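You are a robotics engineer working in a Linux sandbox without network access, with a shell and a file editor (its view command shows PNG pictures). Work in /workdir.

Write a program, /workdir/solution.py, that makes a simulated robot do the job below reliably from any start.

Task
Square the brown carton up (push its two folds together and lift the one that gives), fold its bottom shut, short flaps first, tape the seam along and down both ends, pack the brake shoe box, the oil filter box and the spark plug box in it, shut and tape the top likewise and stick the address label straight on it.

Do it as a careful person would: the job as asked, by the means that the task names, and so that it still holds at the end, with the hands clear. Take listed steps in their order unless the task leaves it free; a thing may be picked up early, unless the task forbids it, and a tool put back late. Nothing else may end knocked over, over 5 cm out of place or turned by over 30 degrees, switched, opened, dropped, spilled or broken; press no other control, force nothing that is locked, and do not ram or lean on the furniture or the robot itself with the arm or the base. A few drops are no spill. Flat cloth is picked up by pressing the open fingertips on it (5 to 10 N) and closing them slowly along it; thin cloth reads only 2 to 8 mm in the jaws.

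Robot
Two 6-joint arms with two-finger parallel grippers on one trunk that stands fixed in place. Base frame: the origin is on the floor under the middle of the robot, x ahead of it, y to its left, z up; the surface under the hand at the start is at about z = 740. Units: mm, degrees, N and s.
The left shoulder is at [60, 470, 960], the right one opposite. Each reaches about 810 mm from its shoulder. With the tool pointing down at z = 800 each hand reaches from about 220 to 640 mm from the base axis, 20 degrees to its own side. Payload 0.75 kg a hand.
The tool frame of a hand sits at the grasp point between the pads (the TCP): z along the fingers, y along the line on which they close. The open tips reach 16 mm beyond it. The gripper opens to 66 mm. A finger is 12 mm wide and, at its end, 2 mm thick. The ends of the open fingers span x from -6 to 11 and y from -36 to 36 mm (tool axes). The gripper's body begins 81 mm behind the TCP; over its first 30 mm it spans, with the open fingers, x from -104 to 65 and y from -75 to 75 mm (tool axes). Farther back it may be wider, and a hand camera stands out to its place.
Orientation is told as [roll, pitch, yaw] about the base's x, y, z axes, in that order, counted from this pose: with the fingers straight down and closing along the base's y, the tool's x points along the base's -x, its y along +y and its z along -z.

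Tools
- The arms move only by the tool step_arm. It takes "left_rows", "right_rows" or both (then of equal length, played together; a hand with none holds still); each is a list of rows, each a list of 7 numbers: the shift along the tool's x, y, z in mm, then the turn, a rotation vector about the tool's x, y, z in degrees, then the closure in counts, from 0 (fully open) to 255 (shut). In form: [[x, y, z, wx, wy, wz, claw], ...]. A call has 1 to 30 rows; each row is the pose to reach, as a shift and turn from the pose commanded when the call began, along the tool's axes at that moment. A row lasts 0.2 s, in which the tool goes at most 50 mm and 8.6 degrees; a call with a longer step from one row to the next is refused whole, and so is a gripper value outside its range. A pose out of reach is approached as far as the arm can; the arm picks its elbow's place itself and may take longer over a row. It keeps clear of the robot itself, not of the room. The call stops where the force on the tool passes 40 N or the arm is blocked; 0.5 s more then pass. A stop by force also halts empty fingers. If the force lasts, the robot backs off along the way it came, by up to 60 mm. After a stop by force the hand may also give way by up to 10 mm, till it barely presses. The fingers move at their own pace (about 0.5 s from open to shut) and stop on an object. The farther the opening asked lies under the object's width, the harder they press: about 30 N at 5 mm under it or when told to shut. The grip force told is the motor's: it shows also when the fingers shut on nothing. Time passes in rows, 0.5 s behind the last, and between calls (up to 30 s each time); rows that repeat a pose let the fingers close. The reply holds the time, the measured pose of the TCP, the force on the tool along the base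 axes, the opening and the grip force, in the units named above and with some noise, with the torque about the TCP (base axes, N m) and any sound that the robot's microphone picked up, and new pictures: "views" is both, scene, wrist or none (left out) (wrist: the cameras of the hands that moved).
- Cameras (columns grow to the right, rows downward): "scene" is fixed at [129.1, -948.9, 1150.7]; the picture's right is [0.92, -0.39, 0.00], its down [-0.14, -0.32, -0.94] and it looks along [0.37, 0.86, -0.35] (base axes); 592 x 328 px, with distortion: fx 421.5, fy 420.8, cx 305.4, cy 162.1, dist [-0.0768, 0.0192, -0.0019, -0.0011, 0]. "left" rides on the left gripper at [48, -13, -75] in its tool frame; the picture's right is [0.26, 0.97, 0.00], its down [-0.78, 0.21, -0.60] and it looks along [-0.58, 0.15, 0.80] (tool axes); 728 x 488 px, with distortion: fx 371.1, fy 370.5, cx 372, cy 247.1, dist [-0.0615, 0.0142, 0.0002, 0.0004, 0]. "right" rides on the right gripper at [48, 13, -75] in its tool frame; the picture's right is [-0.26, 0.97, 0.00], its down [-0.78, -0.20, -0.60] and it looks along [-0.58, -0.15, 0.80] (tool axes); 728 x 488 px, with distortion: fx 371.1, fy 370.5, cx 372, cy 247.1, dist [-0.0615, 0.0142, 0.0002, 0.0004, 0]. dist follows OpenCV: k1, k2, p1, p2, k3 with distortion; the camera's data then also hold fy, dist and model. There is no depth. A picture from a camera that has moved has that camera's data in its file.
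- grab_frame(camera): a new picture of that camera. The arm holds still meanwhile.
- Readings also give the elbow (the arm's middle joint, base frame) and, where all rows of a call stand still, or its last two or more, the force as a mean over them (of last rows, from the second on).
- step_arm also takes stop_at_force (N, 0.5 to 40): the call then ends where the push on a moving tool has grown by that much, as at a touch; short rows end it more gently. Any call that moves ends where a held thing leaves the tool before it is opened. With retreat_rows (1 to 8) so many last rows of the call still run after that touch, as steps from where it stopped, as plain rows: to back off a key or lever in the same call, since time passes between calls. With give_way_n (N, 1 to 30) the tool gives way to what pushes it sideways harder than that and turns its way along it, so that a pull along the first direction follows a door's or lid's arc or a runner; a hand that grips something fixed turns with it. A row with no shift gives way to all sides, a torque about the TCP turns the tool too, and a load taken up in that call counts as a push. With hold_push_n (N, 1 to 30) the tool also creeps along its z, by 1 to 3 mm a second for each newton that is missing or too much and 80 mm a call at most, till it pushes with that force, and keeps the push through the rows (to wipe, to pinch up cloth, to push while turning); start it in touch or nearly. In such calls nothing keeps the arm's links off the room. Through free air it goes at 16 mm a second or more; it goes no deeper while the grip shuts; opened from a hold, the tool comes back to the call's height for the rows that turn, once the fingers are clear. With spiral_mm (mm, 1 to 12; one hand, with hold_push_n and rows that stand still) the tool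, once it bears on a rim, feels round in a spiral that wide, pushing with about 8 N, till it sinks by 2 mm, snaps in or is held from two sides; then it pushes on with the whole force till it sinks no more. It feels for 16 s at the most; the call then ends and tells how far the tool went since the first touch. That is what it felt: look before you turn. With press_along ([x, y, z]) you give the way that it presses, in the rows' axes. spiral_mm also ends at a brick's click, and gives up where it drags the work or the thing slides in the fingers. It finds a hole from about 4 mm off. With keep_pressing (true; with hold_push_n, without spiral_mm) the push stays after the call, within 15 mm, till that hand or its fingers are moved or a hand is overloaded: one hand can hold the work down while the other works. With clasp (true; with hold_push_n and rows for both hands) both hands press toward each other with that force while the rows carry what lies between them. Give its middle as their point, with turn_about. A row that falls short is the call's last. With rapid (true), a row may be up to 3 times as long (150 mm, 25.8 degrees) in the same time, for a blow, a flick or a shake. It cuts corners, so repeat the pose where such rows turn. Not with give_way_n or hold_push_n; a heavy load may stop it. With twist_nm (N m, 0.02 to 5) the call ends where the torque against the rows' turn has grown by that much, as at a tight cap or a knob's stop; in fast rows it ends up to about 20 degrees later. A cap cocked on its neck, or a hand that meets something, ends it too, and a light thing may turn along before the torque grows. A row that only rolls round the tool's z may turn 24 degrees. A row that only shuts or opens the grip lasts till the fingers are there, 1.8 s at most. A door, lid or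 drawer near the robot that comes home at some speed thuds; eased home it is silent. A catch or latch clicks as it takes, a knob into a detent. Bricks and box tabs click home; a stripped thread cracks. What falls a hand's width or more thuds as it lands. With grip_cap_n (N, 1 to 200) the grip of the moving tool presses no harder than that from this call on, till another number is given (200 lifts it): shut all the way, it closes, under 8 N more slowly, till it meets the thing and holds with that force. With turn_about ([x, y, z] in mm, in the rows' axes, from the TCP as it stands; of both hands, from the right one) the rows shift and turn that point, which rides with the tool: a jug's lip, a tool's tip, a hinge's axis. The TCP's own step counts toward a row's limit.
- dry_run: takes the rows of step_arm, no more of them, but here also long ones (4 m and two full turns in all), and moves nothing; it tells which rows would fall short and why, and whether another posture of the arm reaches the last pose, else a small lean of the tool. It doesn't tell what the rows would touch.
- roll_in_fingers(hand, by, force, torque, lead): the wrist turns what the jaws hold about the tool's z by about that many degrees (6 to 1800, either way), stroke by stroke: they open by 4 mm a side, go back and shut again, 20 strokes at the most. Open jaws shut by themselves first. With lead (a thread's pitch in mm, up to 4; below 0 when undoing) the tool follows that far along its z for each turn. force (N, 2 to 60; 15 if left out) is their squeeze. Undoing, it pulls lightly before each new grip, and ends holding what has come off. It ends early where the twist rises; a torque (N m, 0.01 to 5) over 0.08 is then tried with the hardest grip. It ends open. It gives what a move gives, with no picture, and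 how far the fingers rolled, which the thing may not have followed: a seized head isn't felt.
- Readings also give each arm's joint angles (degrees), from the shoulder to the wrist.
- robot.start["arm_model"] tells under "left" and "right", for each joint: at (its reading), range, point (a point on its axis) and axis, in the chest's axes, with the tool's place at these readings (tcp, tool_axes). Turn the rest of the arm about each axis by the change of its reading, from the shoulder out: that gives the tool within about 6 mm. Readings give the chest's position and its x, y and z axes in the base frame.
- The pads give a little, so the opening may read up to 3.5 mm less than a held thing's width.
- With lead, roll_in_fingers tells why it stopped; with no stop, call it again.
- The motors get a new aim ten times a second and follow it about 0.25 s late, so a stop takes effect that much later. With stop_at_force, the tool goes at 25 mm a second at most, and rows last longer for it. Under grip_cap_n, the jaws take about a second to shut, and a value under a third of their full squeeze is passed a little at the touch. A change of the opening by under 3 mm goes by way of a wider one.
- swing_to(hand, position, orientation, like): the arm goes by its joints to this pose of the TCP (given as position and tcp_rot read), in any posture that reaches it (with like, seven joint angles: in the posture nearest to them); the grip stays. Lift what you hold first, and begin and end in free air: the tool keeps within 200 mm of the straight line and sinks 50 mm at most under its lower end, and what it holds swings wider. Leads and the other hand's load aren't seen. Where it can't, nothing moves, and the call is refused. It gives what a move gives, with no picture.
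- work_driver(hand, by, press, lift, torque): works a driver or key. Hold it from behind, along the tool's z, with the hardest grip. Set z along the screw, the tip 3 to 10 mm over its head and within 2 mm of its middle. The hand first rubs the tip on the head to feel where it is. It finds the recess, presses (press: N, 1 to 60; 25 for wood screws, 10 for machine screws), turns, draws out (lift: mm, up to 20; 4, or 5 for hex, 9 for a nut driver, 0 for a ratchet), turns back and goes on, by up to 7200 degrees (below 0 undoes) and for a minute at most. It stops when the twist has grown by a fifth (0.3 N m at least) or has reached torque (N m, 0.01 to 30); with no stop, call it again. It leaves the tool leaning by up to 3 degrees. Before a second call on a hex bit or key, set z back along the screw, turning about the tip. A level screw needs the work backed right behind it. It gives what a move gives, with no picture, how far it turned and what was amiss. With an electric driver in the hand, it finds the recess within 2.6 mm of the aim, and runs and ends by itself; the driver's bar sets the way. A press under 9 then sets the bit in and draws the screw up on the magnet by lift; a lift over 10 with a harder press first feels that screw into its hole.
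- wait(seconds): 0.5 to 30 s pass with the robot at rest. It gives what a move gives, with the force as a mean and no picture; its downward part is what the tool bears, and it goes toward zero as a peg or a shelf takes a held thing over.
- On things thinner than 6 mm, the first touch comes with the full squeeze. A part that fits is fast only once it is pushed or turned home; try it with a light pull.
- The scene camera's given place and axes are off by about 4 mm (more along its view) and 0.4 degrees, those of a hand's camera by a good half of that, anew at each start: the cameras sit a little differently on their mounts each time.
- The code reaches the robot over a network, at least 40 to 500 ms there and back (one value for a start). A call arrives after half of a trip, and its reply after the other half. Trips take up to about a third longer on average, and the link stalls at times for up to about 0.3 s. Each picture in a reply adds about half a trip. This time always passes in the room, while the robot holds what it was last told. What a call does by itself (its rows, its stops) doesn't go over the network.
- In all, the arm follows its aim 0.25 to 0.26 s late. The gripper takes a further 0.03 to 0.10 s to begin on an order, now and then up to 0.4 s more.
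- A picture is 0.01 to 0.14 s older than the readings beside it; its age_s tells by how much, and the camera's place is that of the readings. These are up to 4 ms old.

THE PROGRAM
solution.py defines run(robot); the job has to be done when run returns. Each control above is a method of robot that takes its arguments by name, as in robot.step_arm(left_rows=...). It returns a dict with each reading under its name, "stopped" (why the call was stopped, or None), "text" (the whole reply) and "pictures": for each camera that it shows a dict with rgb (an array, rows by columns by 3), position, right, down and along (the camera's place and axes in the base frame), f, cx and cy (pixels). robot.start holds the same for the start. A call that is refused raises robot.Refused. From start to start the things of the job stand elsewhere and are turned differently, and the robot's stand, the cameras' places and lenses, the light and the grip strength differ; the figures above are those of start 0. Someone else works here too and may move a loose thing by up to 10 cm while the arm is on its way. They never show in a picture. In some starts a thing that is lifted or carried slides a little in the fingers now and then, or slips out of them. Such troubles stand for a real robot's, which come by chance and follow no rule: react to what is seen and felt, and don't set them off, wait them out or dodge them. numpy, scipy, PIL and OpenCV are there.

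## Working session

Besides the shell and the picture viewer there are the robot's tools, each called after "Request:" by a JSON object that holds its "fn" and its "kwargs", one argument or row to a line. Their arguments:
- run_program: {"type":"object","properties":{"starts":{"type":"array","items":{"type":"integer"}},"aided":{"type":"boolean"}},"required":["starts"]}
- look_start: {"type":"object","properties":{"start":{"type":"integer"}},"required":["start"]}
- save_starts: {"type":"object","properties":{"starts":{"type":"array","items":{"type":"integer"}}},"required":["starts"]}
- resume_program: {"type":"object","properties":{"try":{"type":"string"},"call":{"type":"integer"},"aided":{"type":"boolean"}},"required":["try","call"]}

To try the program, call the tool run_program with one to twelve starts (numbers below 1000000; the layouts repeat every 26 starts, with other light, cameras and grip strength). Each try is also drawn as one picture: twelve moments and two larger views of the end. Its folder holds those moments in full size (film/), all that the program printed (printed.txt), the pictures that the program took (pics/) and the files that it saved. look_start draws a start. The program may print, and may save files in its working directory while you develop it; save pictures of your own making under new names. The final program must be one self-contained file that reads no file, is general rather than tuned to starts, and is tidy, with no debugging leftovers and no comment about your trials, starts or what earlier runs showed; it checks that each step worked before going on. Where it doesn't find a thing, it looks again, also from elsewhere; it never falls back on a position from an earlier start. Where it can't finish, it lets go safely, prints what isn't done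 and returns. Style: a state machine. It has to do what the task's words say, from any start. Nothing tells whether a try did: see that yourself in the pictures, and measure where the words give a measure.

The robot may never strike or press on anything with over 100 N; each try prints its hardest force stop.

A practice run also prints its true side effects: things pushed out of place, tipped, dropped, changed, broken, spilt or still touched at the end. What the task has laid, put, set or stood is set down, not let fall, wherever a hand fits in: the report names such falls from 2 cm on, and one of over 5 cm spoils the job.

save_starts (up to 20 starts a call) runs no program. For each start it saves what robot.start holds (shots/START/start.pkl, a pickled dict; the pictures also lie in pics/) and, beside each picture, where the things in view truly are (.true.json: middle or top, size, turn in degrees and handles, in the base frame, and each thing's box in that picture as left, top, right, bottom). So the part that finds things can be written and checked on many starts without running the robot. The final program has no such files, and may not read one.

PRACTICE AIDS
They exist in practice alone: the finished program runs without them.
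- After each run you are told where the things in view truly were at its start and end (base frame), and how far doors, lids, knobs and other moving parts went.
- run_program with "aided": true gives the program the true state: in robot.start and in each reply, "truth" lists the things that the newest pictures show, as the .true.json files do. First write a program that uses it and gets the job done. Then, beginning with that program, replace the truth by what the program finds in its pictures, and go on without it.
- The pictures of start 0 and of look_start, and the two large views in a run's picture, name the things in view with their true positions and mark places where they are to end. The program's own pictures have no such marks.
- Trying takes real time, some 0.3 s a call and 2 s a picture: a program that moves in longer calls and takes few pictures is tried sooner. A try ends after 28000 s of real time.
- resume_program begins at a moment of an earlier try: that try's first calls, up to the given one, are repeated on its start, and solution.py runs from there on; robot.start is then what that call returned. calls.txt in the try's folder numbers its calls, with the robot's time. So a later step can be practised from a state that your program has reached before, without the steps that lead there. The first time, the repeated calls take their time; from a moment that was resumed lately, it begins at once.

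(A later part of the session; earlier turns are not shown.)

View /workdir/view/a.png

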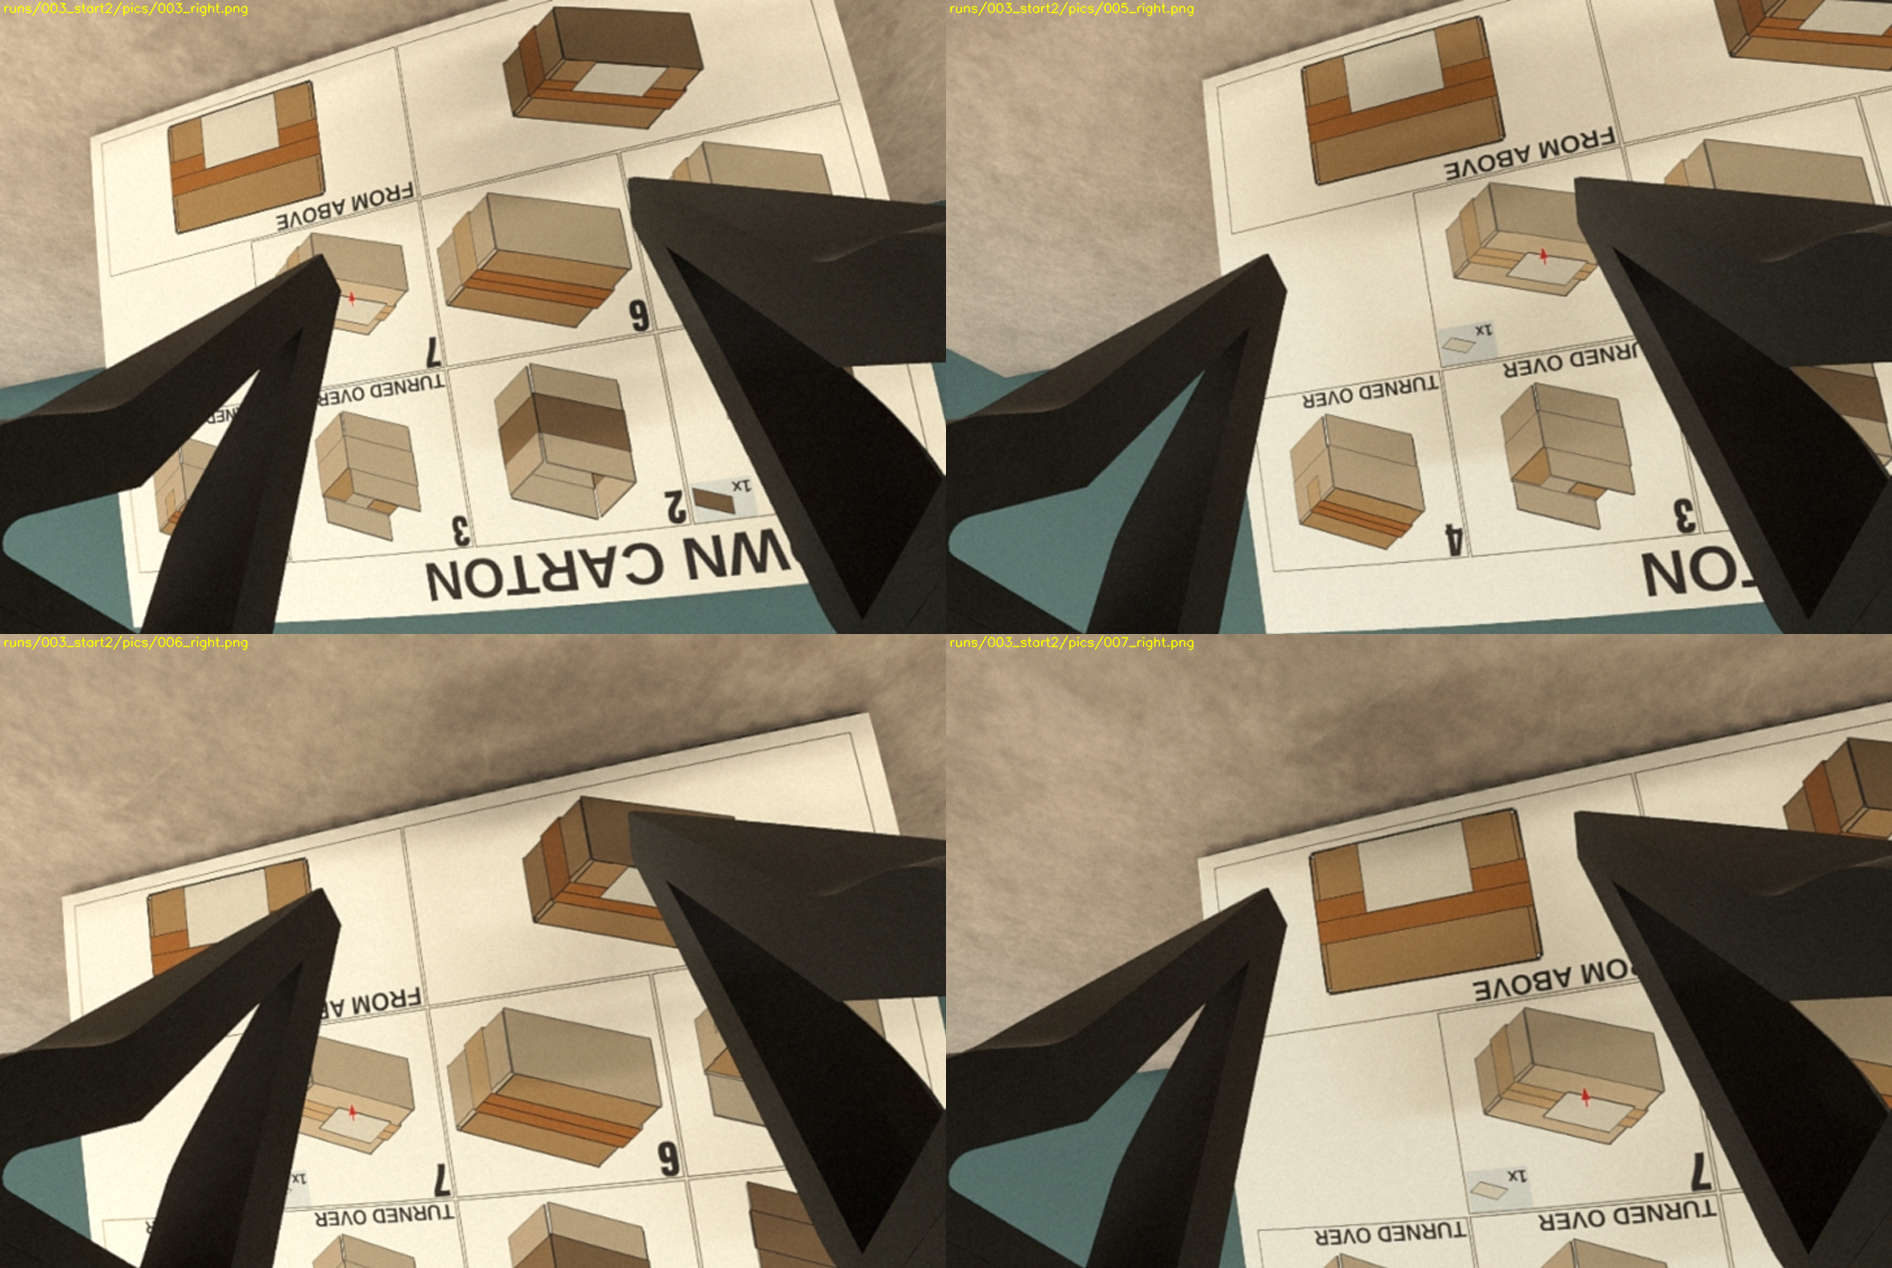

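View /workdir/view/b.png

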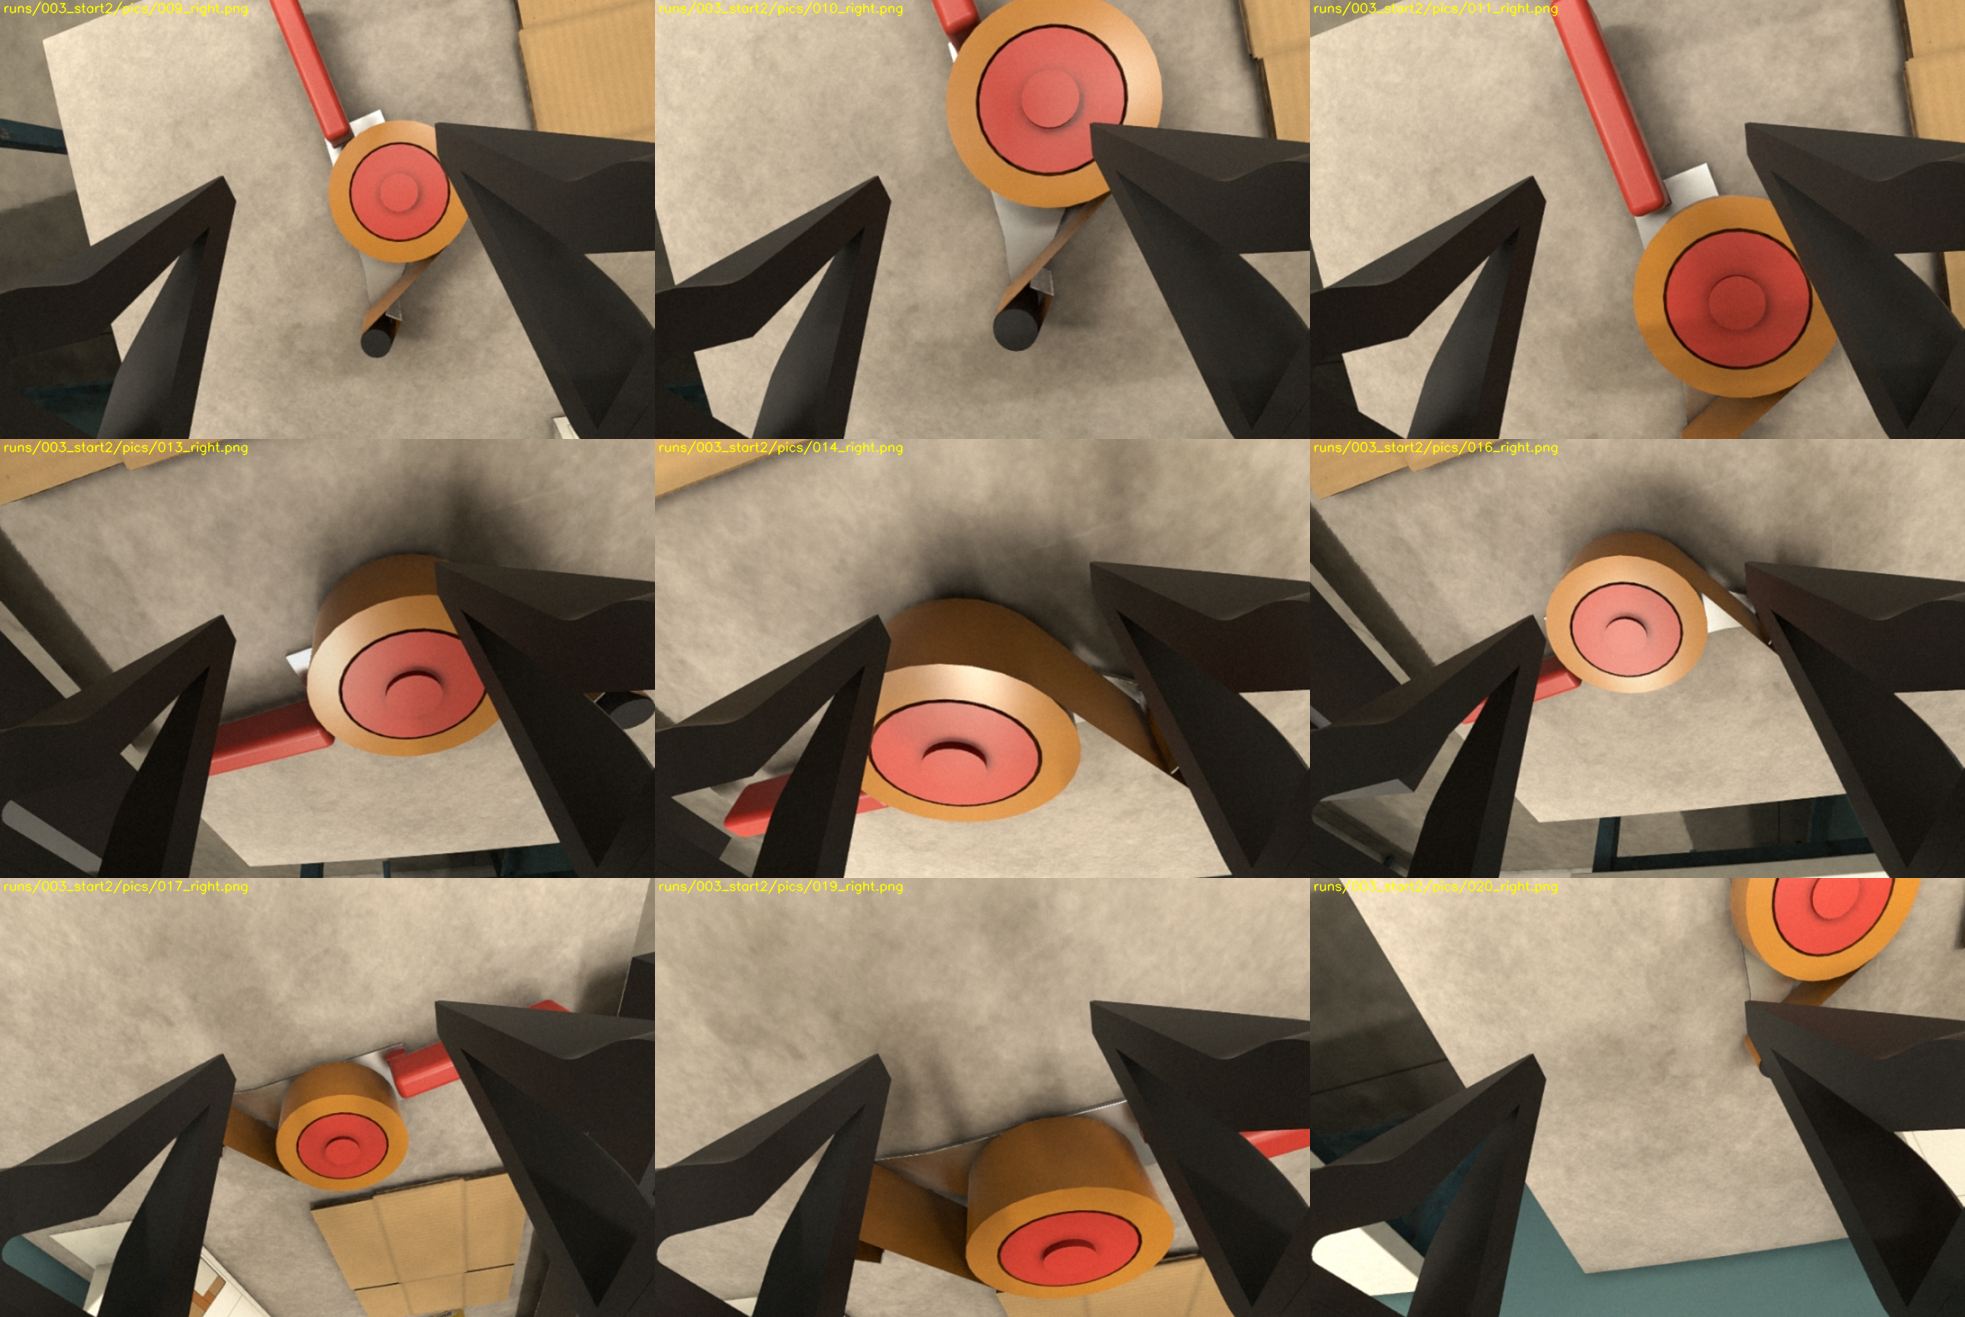

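View /workdir/view/c.png

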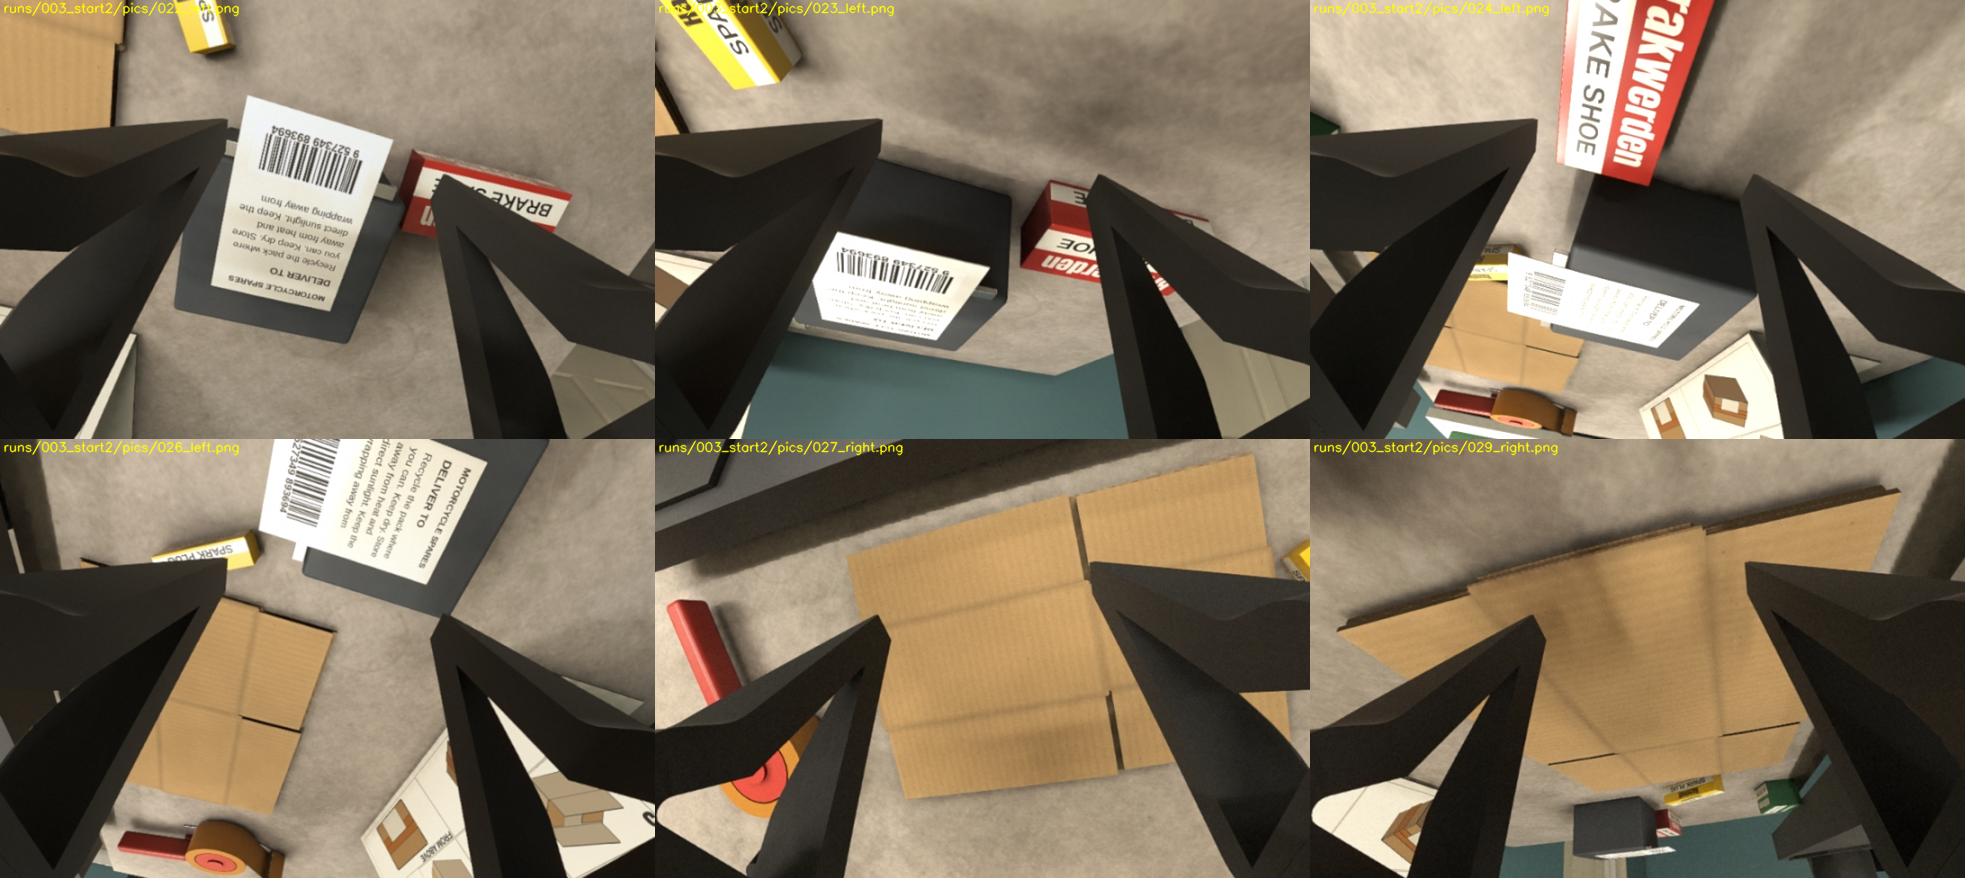

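```bash
cd /workdir; python3 - <<'E'
import json,pickle,numpy as np
from collections import defaultdict
D=defaultdict(list)
for i in range(26):
    T={}
    for c in ['scene','left','right']:
        for t in json.load(open(f'shots/{i}/pics/000_{c}.true.json'))['things']: T[t['name']]=t
    if 'brown carton' not in T: continue
    c=np.array(T['brown carton']['centre']); 
    a=np.radians(T['brown carton']['yaw'])
    R=np.array([[np.cos(a),-np.sin(a),0],[np.sin(a),np.cos(a),0],[0,0,1]])
    for n,t in T.items():
        if 'flap' in n or 'wall' in n:
            D[n].append(np.r_[R.T@(np.array(t['centre'])-c),R.T@(np.array(t['pivot'])-c),R.T@np.array(t['axis']),R.T@(np.array(t.get('handles',[c])[0])-c)])
np.set_printoptions(suppress=True,linewidth=200,precision=1)
for n,v in sorted(D.items()): print(n[13:].ljust(20),len(v),np.mean(v,0))
for i in [0,1,2,3]:
    s=pickle.load(open(f'shots/{i}/start.pkl','rb'))
    for h in ('left','right'):
        m=s['arm_model'][h]; P=np.array(m['point']); print(i,h,P[0],P[1],np.linalg.norm(np.diff(P,axis=0),axis=1),np.linalg.norm(P[-1]-m['tcp']), s['chest position'])
    for c in ('left','right'):
        p=s['pictures'][c]; print(p['f'],p['fy'],p['cx'],p['cy'],p['dist'],p['rgb'].shape)
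E
```

```text
back bottom flap     22 [ 149.9  -88.9    9.   149.9  -50.8    9.     1.    -0.     0.   185.6 -118.9    9. ]
back top flap        21 [149.9  88.9   9.  149.9  50.7   9.   -1.    0.    0.  149.9 118.7   9. ]
back wall            22 [149.9  -0.    9.  260.   -0.    7.   -0.   -1.    0.    0.    0.    0. ]
front bottom flap    20 [  -0.1  -88.8    0.    -0.1  -50.7    0.    -1.     0.     0.   -35.8 -118.6    0. ]
front top flap       22 [  0.   89.    0.   -0.1  50.8   0.    1.   -0.    0.    0.1 118.8   0. ]
left bottom flap     22 [ -35.1  -84.9    6.   -35.1  -46.8    6.     1.    -0.     0.   -11.2 -114.7    7. ]
left top flap        20 [-35.1  85.    6.  -35.1  46.9   6.   -1.   -0.   -0.  -35.  114.9   6. ]
left wall            22 [-35.2   0.1   6.   39.9   0.    7.   -0.   -1.    0.    0.    0.    0. ]
right bottom flap    6 [ 185.3  -84.8    2.   185.2  -46.5    2.    -1.     0.    -0.   161.2 -114.5    2. ]
right top flap       1 [184.8  86.4   2.  185.7  47.3   2.    1.    0.    0.  185.3 115.5   2. ]
right wall           4 [185.1   0.1   2.  110.    0.    1.   -0.   -1.    0.    0.    0.    0. ]
0 left [ 60. 470. -48.] [ 60. 470.   0.] [ 48.    0.  305.9 200.  100.  104.7] 95.02341816626047 [-0.1, -0.1, 959.9]
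0 right [  60.  -470.   -48.1] [  60. -470.    0.] [ 48.1   0.  305.8 200.1 100.  104.7] 95.01962955095121 [-0.1, -0.1, 959.9]
371.1 370.5 372.0 247.1 [-0.1  0.   0.   0.   0. ] (488, 728, 3)
371.1 370.5 372.0 247.1 [-0.1  0.   0.   0.   0. ] (488, 728, 3)
1 left [ 60.  470.  -48.1] [ 60. 470.   0.] [ 48.1   0.  305.8 200.  100.  104.7] 95.03136324393121 [-0.1, -0.1, 959.9]
1 right [  60. -470.  -48.] [  60. -470.    0.] [ 48.    0.  305.9 200.  100.  104.7] 95.01873499473669 [-0.1, -0.1, 959.9]
371.1 370.5 372.0 247.1 [-0.1  0.   0.   0.   0. ] (488, 728, 3)
371.1 370.5 372.0 247.1 [-0.1  0.   0.   0.   0. ] (488, 728, 3)
2 left [ 60. 470. -48.] [ 60. 470.   0.] [ 48.    0.  305.9 200.   99.9 104.7] 95.02236578827113 [-0.1, 0.0, 959.9]
2 right [  60.  -470.   -48.1] [  60. -470.    0.] [ 48.1   0.  305.9 200.  100.  104.7] 95.02326031030508 [-0.1, 0.0, 959.9]
371.1 370.5 372.0 247.1 [-0.1  0.   0.   0.   0. ] (488, 728, 3)
371.1 370.5 372.0 247.1 [-0.1  0.   0.   0.   0. ] (488, 728, 3)
3 left [ 60.  470.  -48.1] [ 60. 470.   0.] [ 48.1   0.  305.9 200.  100.  104.7] 95.0155776701905 [0.1, -0.0, 960.0]
3 right [  60. -470.  -48.] [  60. -470.    0.] [ 48.    0.  305.8 200.  100.  104.7] 95.02231316906574 [0.1, -0.0, 960.0]
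371.1 370.5 372.0 247.1 [-0.1  0.   0.   0.   0. ] (488, 728, 3)
371.1 370.5 372.0 247.1 [-0.1  0.   0.   0.   0. ] (488, 728, 3)
```

```bash
cd /workdir
cat > dev/sift_test.py <<'E'
import cv2, numpy as np
P='runs/003_start2/pics/'
def feat(f):
    im=cv2.imread(P+f); g=cv2.cvtColor(im,cv2.COLOR_BGR2GRAY).astype(np.float32)
    m=(cv2.erode((g>70).astype(np.uint8),np.ones((15,15)))*255)
    l=np.log(g+10); hp=cv2.GaussianBlur(l,(0,0),1.0)-cv2.GaussianBlur(l,(0,0),12)
    h=np.clip(128+hp*1200,0,255).astype(np.uint8)
    s=cv2.SIFT_create(3000,contrastThreshold=0.02)
    return s.detectAndCompute(h,m),h
(k1,d1),h=feat('009_right.png')
cv2.imwrite('view/a.png',h)
for f in ['010_right.png','011_right.png','013_right.png','016_right.png','017_right.png','020_right.png','019_right.png']:
    (k2,d2),_=feat(f)
    M=[a for a,b in cv2.BFMatcher().knnMatch(d1,d2,k=2) if a.distance<0.85*b.distance]
    H,inl=cv2.findHomography(np.float32([k1[m.queryIdx].pt for m in M]),np.float32([k2[m.trainIdx].pt for m in M]),cv2.RANSAC,3)
    print(f,len(k1),len(k2),len(M),inl.sum())
E
python3 dev/sift_test.py
```

```text
010_right.png 1020 1056 131 71
011_right.png 1020 977 178 111
013_right.png 1020 384 77 10
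016_right.png 1020 600 92 40
017_right.png 1020 957 109 35
020_right.png 1020 767 131 47
019_right.png 1020 735 81 12
```

```bash
cd /workdir; cat > dev/kin.py <<'E'
import math
import numpy as np
import cv2
from scipy.spatial.transform import Rotation as Rot
from scipy.optimize import least_squares

HANDS = ('left', 'right')
TABLE = 740.0
EX, EY, EZ = np.eye(3)
DOWN = np.diag([-1.0, 1.0, -1.0])
SHOULDER = {'left': np.array([60.0, 470.0, 960.0]), 'right': np.array([60.0, -470.0, 960.0])}
SIGN = {'left': np.array([-1, 1, 1, -1, 1, -1.0]), 'right': np.ones(6)}
Q_LO = np.array([-175, -104, 2, -175, -105, -175.0])
Q_HI = np.array([175, 70, 178, 175, 126, 175.0])
UPPER, UPPER_BEND, FORE, WRIST = math.hypot(60, 300), math.degrees(math.atan2(60, 300)), 300.0, 199.7


def vec(*a):
    return np.array(a, float)


def unit(v):
    v = np.asarray(v, float)
    return v / np.linalg.norm(v)


def rx(d):
    c, s = math.cos(math.radians(d)), math.sin(math.radians(d))
    return np.array([[1, 0, 0], [0, c, -s], [0, s, c]])


def ry(d):
    c, s = math.cos(math.radians(d)), math.sin(math.radians(d))
    return np.array([[c, 0, s], [0, 1, 0], [-s, 0, c]])


def rz(d):
    c, s = math.cos(math.radians(d)), math.sin(math.radians(d))
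    return np.array([[c, -s, 0], [s, c, 0], [0, 0, 1]])


def expm(w):
    """Rotation matrix of a rotation vector in degrees."""
    return cv2.Rodrigues(np.radians(np.asarray(w, float)))[0]


def logm(R):
    return Rot.from_matrix(R).as_rotvec(degrees=True)


def from_rpy(r):
    return rz(r[2]) @ ry(r[1]) @ rx(r[0]) @ DOWN


def to_rpy(R):
    return Rot.from_matrix(R @ DOWN).as_euler('xyz', degrees=True)


def aim(z, y):
    """Tool axes with the fingers along z, closing as nearly along y as can be."""
    z = unit(z)
    y = unit(np.asarray(y, float) - z * np.dot(y, z))
    return np.column_stack([np.cross(y, z), y, z])


def pose(p, R=np.eye(3)):
    T = np.eye(4)
    T[:3, :3], T[:3, 3] = R, p
    return T


def inv(T):
    return pose(-T[:3, :3].T @ T[:3, 3], T[:3, :3].T)


def apply(T, P):
    return np.asarray(P, float) @ T[:3, :3].T + T[:3, 3]


def wrap(a, period=360.0):
    return (a + period / 2) % period - period / 2


def chain(hand, q):
    """Tool pose, and a point on and the direction of each joint axis."""
    R1 = rz(q[0])
    R2 = R1 @ ry(q[1])
    R3 = R2 @ ry(q[2])
    R4 = R3 @ rz(q[3])
    R5 = R4 @ ry(q[4])
    s = SHOULDER[hand]
    e = s + R2 @ vec(60, 0, 300)
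    w = e + FORE * R3[:, 2]
    T = pose(w + WRIST * R5[:, 2], R5 @ rz(q[5]))
    return T, np.array([s, s, e, w, w, w]), np.array([EZ, R1[:, 1], R1[:, 1], R3[:, 2], R4[:, 1], R5[:, 2]])


def fk(hand, q):
    return chain(hand, q)[0]


def ik(hand, T, near=None):
    """Joint angles for a tool pose (the wrist's posture nearest to `near`), or None beyond the arm's length."""
    w = T[:3, 3] - WRIST * T[:3, 2] - SHOULDER[hand]
    r, d = math.hypot(w[0], w[1]), np.linalg.norm(w)
    c = (d * d - UPPER ** 2 - FORE ** 2) / (2 * UPPER * FORE)
    if abs(c) > 1:
        return None
    bend = math.acos(c)
    q1 = math.degrees(math.atan2(w[1], w[0]))
    q2 = math.degrees(math.atan2(r, w[2]) - math.atan2(FORE * math.sin(bend), UPPER + FORE * c)) - UPPER_BEND
    q3 = math.degrees(bend) + UPPER_BEND
    M = (rz(q1) @ ry(q2 + q3)).T @ T[:3, :3]
    q5 = math.degrees(math.acos(min(1, max(-1, M[2, 2]))))
    q4 = math.degrees(math.atan2(M[1, 2], M[0, 2]))
    q6 = math.degrees(math.atan2(M[2, 1], -M[2, 0]))
    a, b = vec(q1, q2, q3, q4, q5, q6), vec(q1, q2, q3, wrap(q4 + 180), -q5, wrap(q6 + 180))
    if near is None:
        return a
    for q in (a, b):
        q[[3, 5]] = near[[3, 5]] + wrap(q[[3, 5]] - near[[3, 5]])
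    return a if np.abs(a - near).sum() <= np.abs(b - near).sum() else b


def slack(q):
    """Degrees left to the nearest joint stop or to the stretched elbow."""
    if q is None:
        return -99.0
    return float(min((q - Q_LO).min(), (Q_HI - q).min(), q[2] - 22))


def joints(hand, reading):
    return np.delete(np.array(reading[hand + '_joint angles'], float), 2) * SIGN[hand]


def read_pose(hand, reading):
    return pose(reading[hand + '_position'], from_rpy(reading[hand + '_tcp_rot']))


def blend(A, B, s):
    return pose(A[:3, 3] + s * (B[:3, 3] - A[:3, 3]), A[:3, :3] @ expm(s * logm(A[:3, :3].T @ B[:3, :3])))


def apart(A, B):
    return float(np.linalg.norm(A[:3, 3] - B[:3, 3])), float(np.linalg.norm(logm(A[:3, :3].T @ B[:3, :3])))

E
cat > dev/xbot.py <<'E'
import pickle, time
np.set_printoptions(suppress=True, precision=1, linewidth=200)
class XBot:
    """experiment helper"""
    def __init__(s, robot):
        s.r = robot; s.last = robot.start
        s.cmd = {h: read_pose(h, s.last) for h in HANDS}
        s.g = {h: (0 if s.last[h+'_gripper_width']>60 else 255) for h in HANDS}
        s.log = []; s.truth = {}; s.n=0
        s.note(s.last)
    def note(s, r, tag=''):
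        s.last = r if 'left_position' in r else s.last
        s.now = {t['name'].replace('brown carton ', ''): t for t in r.get('truth', [])} if r.get('pictures') else {}
        s.truth.update(s.now)
        s.log.append(dict(r, cmd={h: s.cmd[h].copy() for h in HANDS}, tag=tag))
    def save(s):
        pickle.dump(s.log, open('log.pkl', 'wb'))
    def show(s, hs, tag=''):
        r = s.last
        for h in hs:
            print(f"{tag:8s}t={r['t']:.0f} {h[0]} cmd", s.cmd[h][:3, 3], 'err', read_pose(h, r)[:3, 3] - s.cmd[h][:3, 3],
                  logm(read_pose(h, r)[:3, :3] @ s.cmd[h][:3, :3].T), 'F', r[h + '_force'], 'w', r[h + '_gripper_width'], r[h+'_grasp_force'], r['stopped'] or '', r.get('sound','') or '')
    def angles(s):
        print('    ', {k.replace(' flap','').replace('bottom','b').replace('top','t'): t['now'] for k, t in s.now.items() if 'now' in t}, [(k, t['centre'], t['yaw'], t['tilt']) for k, t in s.now.items() if k in ('brown carton','red tape gun')])
    def path(s, left=None, right=None, gl=None, gr=None, v=40, w=8, tag='', hold=0, quiet=False, **kw):
        """left/right: lists of poses of equal length; played in step"""
        P = {h: ([p] if isinstance(p, np.ndarray) else list(p)) for h, p in (('left', left), ('right', right)) if p is not None}
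        if gl is not None: s.g['left'] = gl; P.setdefault('left', [s.cmd['left']]*max([1]+[len(x) for x in P.values()]))
        if gr is not None: s.g['right'] = gr; P.setdefault('right', [s.cmd['right']]*max([1]+[len(x) for x in P.values()]))
        N = max(len(x) for x in P.values())
        for h in P: P[h] += [P[h][-1]]*(N-len(P[h]))
        rows = {h: [] for h in P}; prev = dict(s.cmd)
        for i in range(N):
            n = max(1, *[int(math.ceil(max(apart(prev[h], P[h][i])[0] / v, apart(prev[h], P[h][i])[1] / w)-1e-6)) for h in P])
            for h in P:
                rows[h] += [blend(prev[h], P[h][i], (k + 1) / n) for k in range(n)]
                prev[h] = P[h][i]
        for h in P:
            rows[h] += [rows[h][-1]] * hold
            q = joints(h, s.last)
            for T in rows[h]:
                q = ik(h, T, q)
                if slack(q) < 0:
                    print('UNREACH', h, T[:3, 3], q, tag); s.save(); raise SystemExit
        n = len(rows[h]); views = kw.pop('views', 'none')
        for a in range(0, n, 30):
            arg = {}
            for h in P:
                Ti = inv(s.cmd[h]); out = []
                chunk = rows[h][a:a + 30]
                for T in chunk:
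                    D = Ti @ T
                    out.append([*map(float, D[:3, 3]), *map(float, logm(D[:3, :3])), s.g[h]])
                arg[h + '_rows'] = out
            r = s.r.step_arm(**arg, **kw, views=views if a + 30 >= n else 'none')
            for h in P: s.cmd[h] = rows[h][a:a + 30][-1]
            if r['stopped']:
                for h in P: s.cmd[h] = read_pose(h, r)
            s.note(r, tag)
            if r['stopped']: break
        if not quiet: s.show(P, tag)
        if views != 'none' and not quiet: s.angles()
        return r
    def swing(s, h, T, like=None, tag='swing', quiet=False):
        q = ik(h, T, joints(h, s.last)) if like is None else like
        if like is None and slack(q) < 0: q = ik(h, T)
        r = s.r.swing_to(hand=h, position=list(map(float, T[:3, 3])), orientation=list(map(float, to_rpy(T[:3, :3]))), like=list(map(float, np.insert(q * SIGN[h], 2, 0))))
        s.cmd[h] = T.copy(); s.note(r, tag)
        if not quiet: s.show([h], tag)
        return r
    def look(s, cam='scene', tag='look'):
        r = s.r.grab_frame(camera=cam); s.note(r, tag); s.angles(); return r
E
cat > dev/e_cal.py <<'E'
def run(robot):
    b = XBot(robot)
    rng = np.random.default_rng(1)
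    c = b.truth['brown carton']; C = pose(c['centre'], rz(c['yaw'])); mid = apply(C, [75, 0, 0])
    park = {'left': pose([200, 560, 1050], DOWN), 'right': pose([200, -600, 1050], DOWN)}
    b.path(left=park['left'], right=park['right'], gl=255, gr=255, views='both')
    for h in HANDS:
        k = 0; sg = 1 if h == 'left' else -1
        while k < 22:
            p = vec(rng.uniform(230, 480), sg*rng.uniform(-100, 300), rng.uniform(870, 1020))
            look = vec(rng.uniform(330, 450), sg*rng.uniform(-80, 150)-40, 740)
            d = unit(look - p)
            yaw = -sg*45 + rng.uniform(-130, 130)
            R = aim(d, rz(yaw) @ EY) @ ry(25)
            T = pose(p, R)
            q = ik(h, T)
            if slack(q) < 6 or R[2, 2] > -0.3 or apply(T, [[-104,0,-100],[65,0,-100]])[:, 2].min() < 880: continue
            try:
                b.swing(h, T, like=q, quiet=True)
            except robot.Refused as e:
                print(e); continue
            r = b.path(**{h: T}, views='wrist', quiet=True, tag='cal'); b.show([h]); k += 1
        b.swing(h, park[h], like=ik(h, park[h]))
    b.save()
E
cat > dev/mk.sh <<'E'
#!/bin/bash
cd /workdir/dev; cat kin.py "$@" > ../solution.py; python3 -m py_compile ../solution.py
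E
chmod +x dev/mk.sh; dev/mk.sh xbot.py e_cal.py
```

```text
(no output)
```

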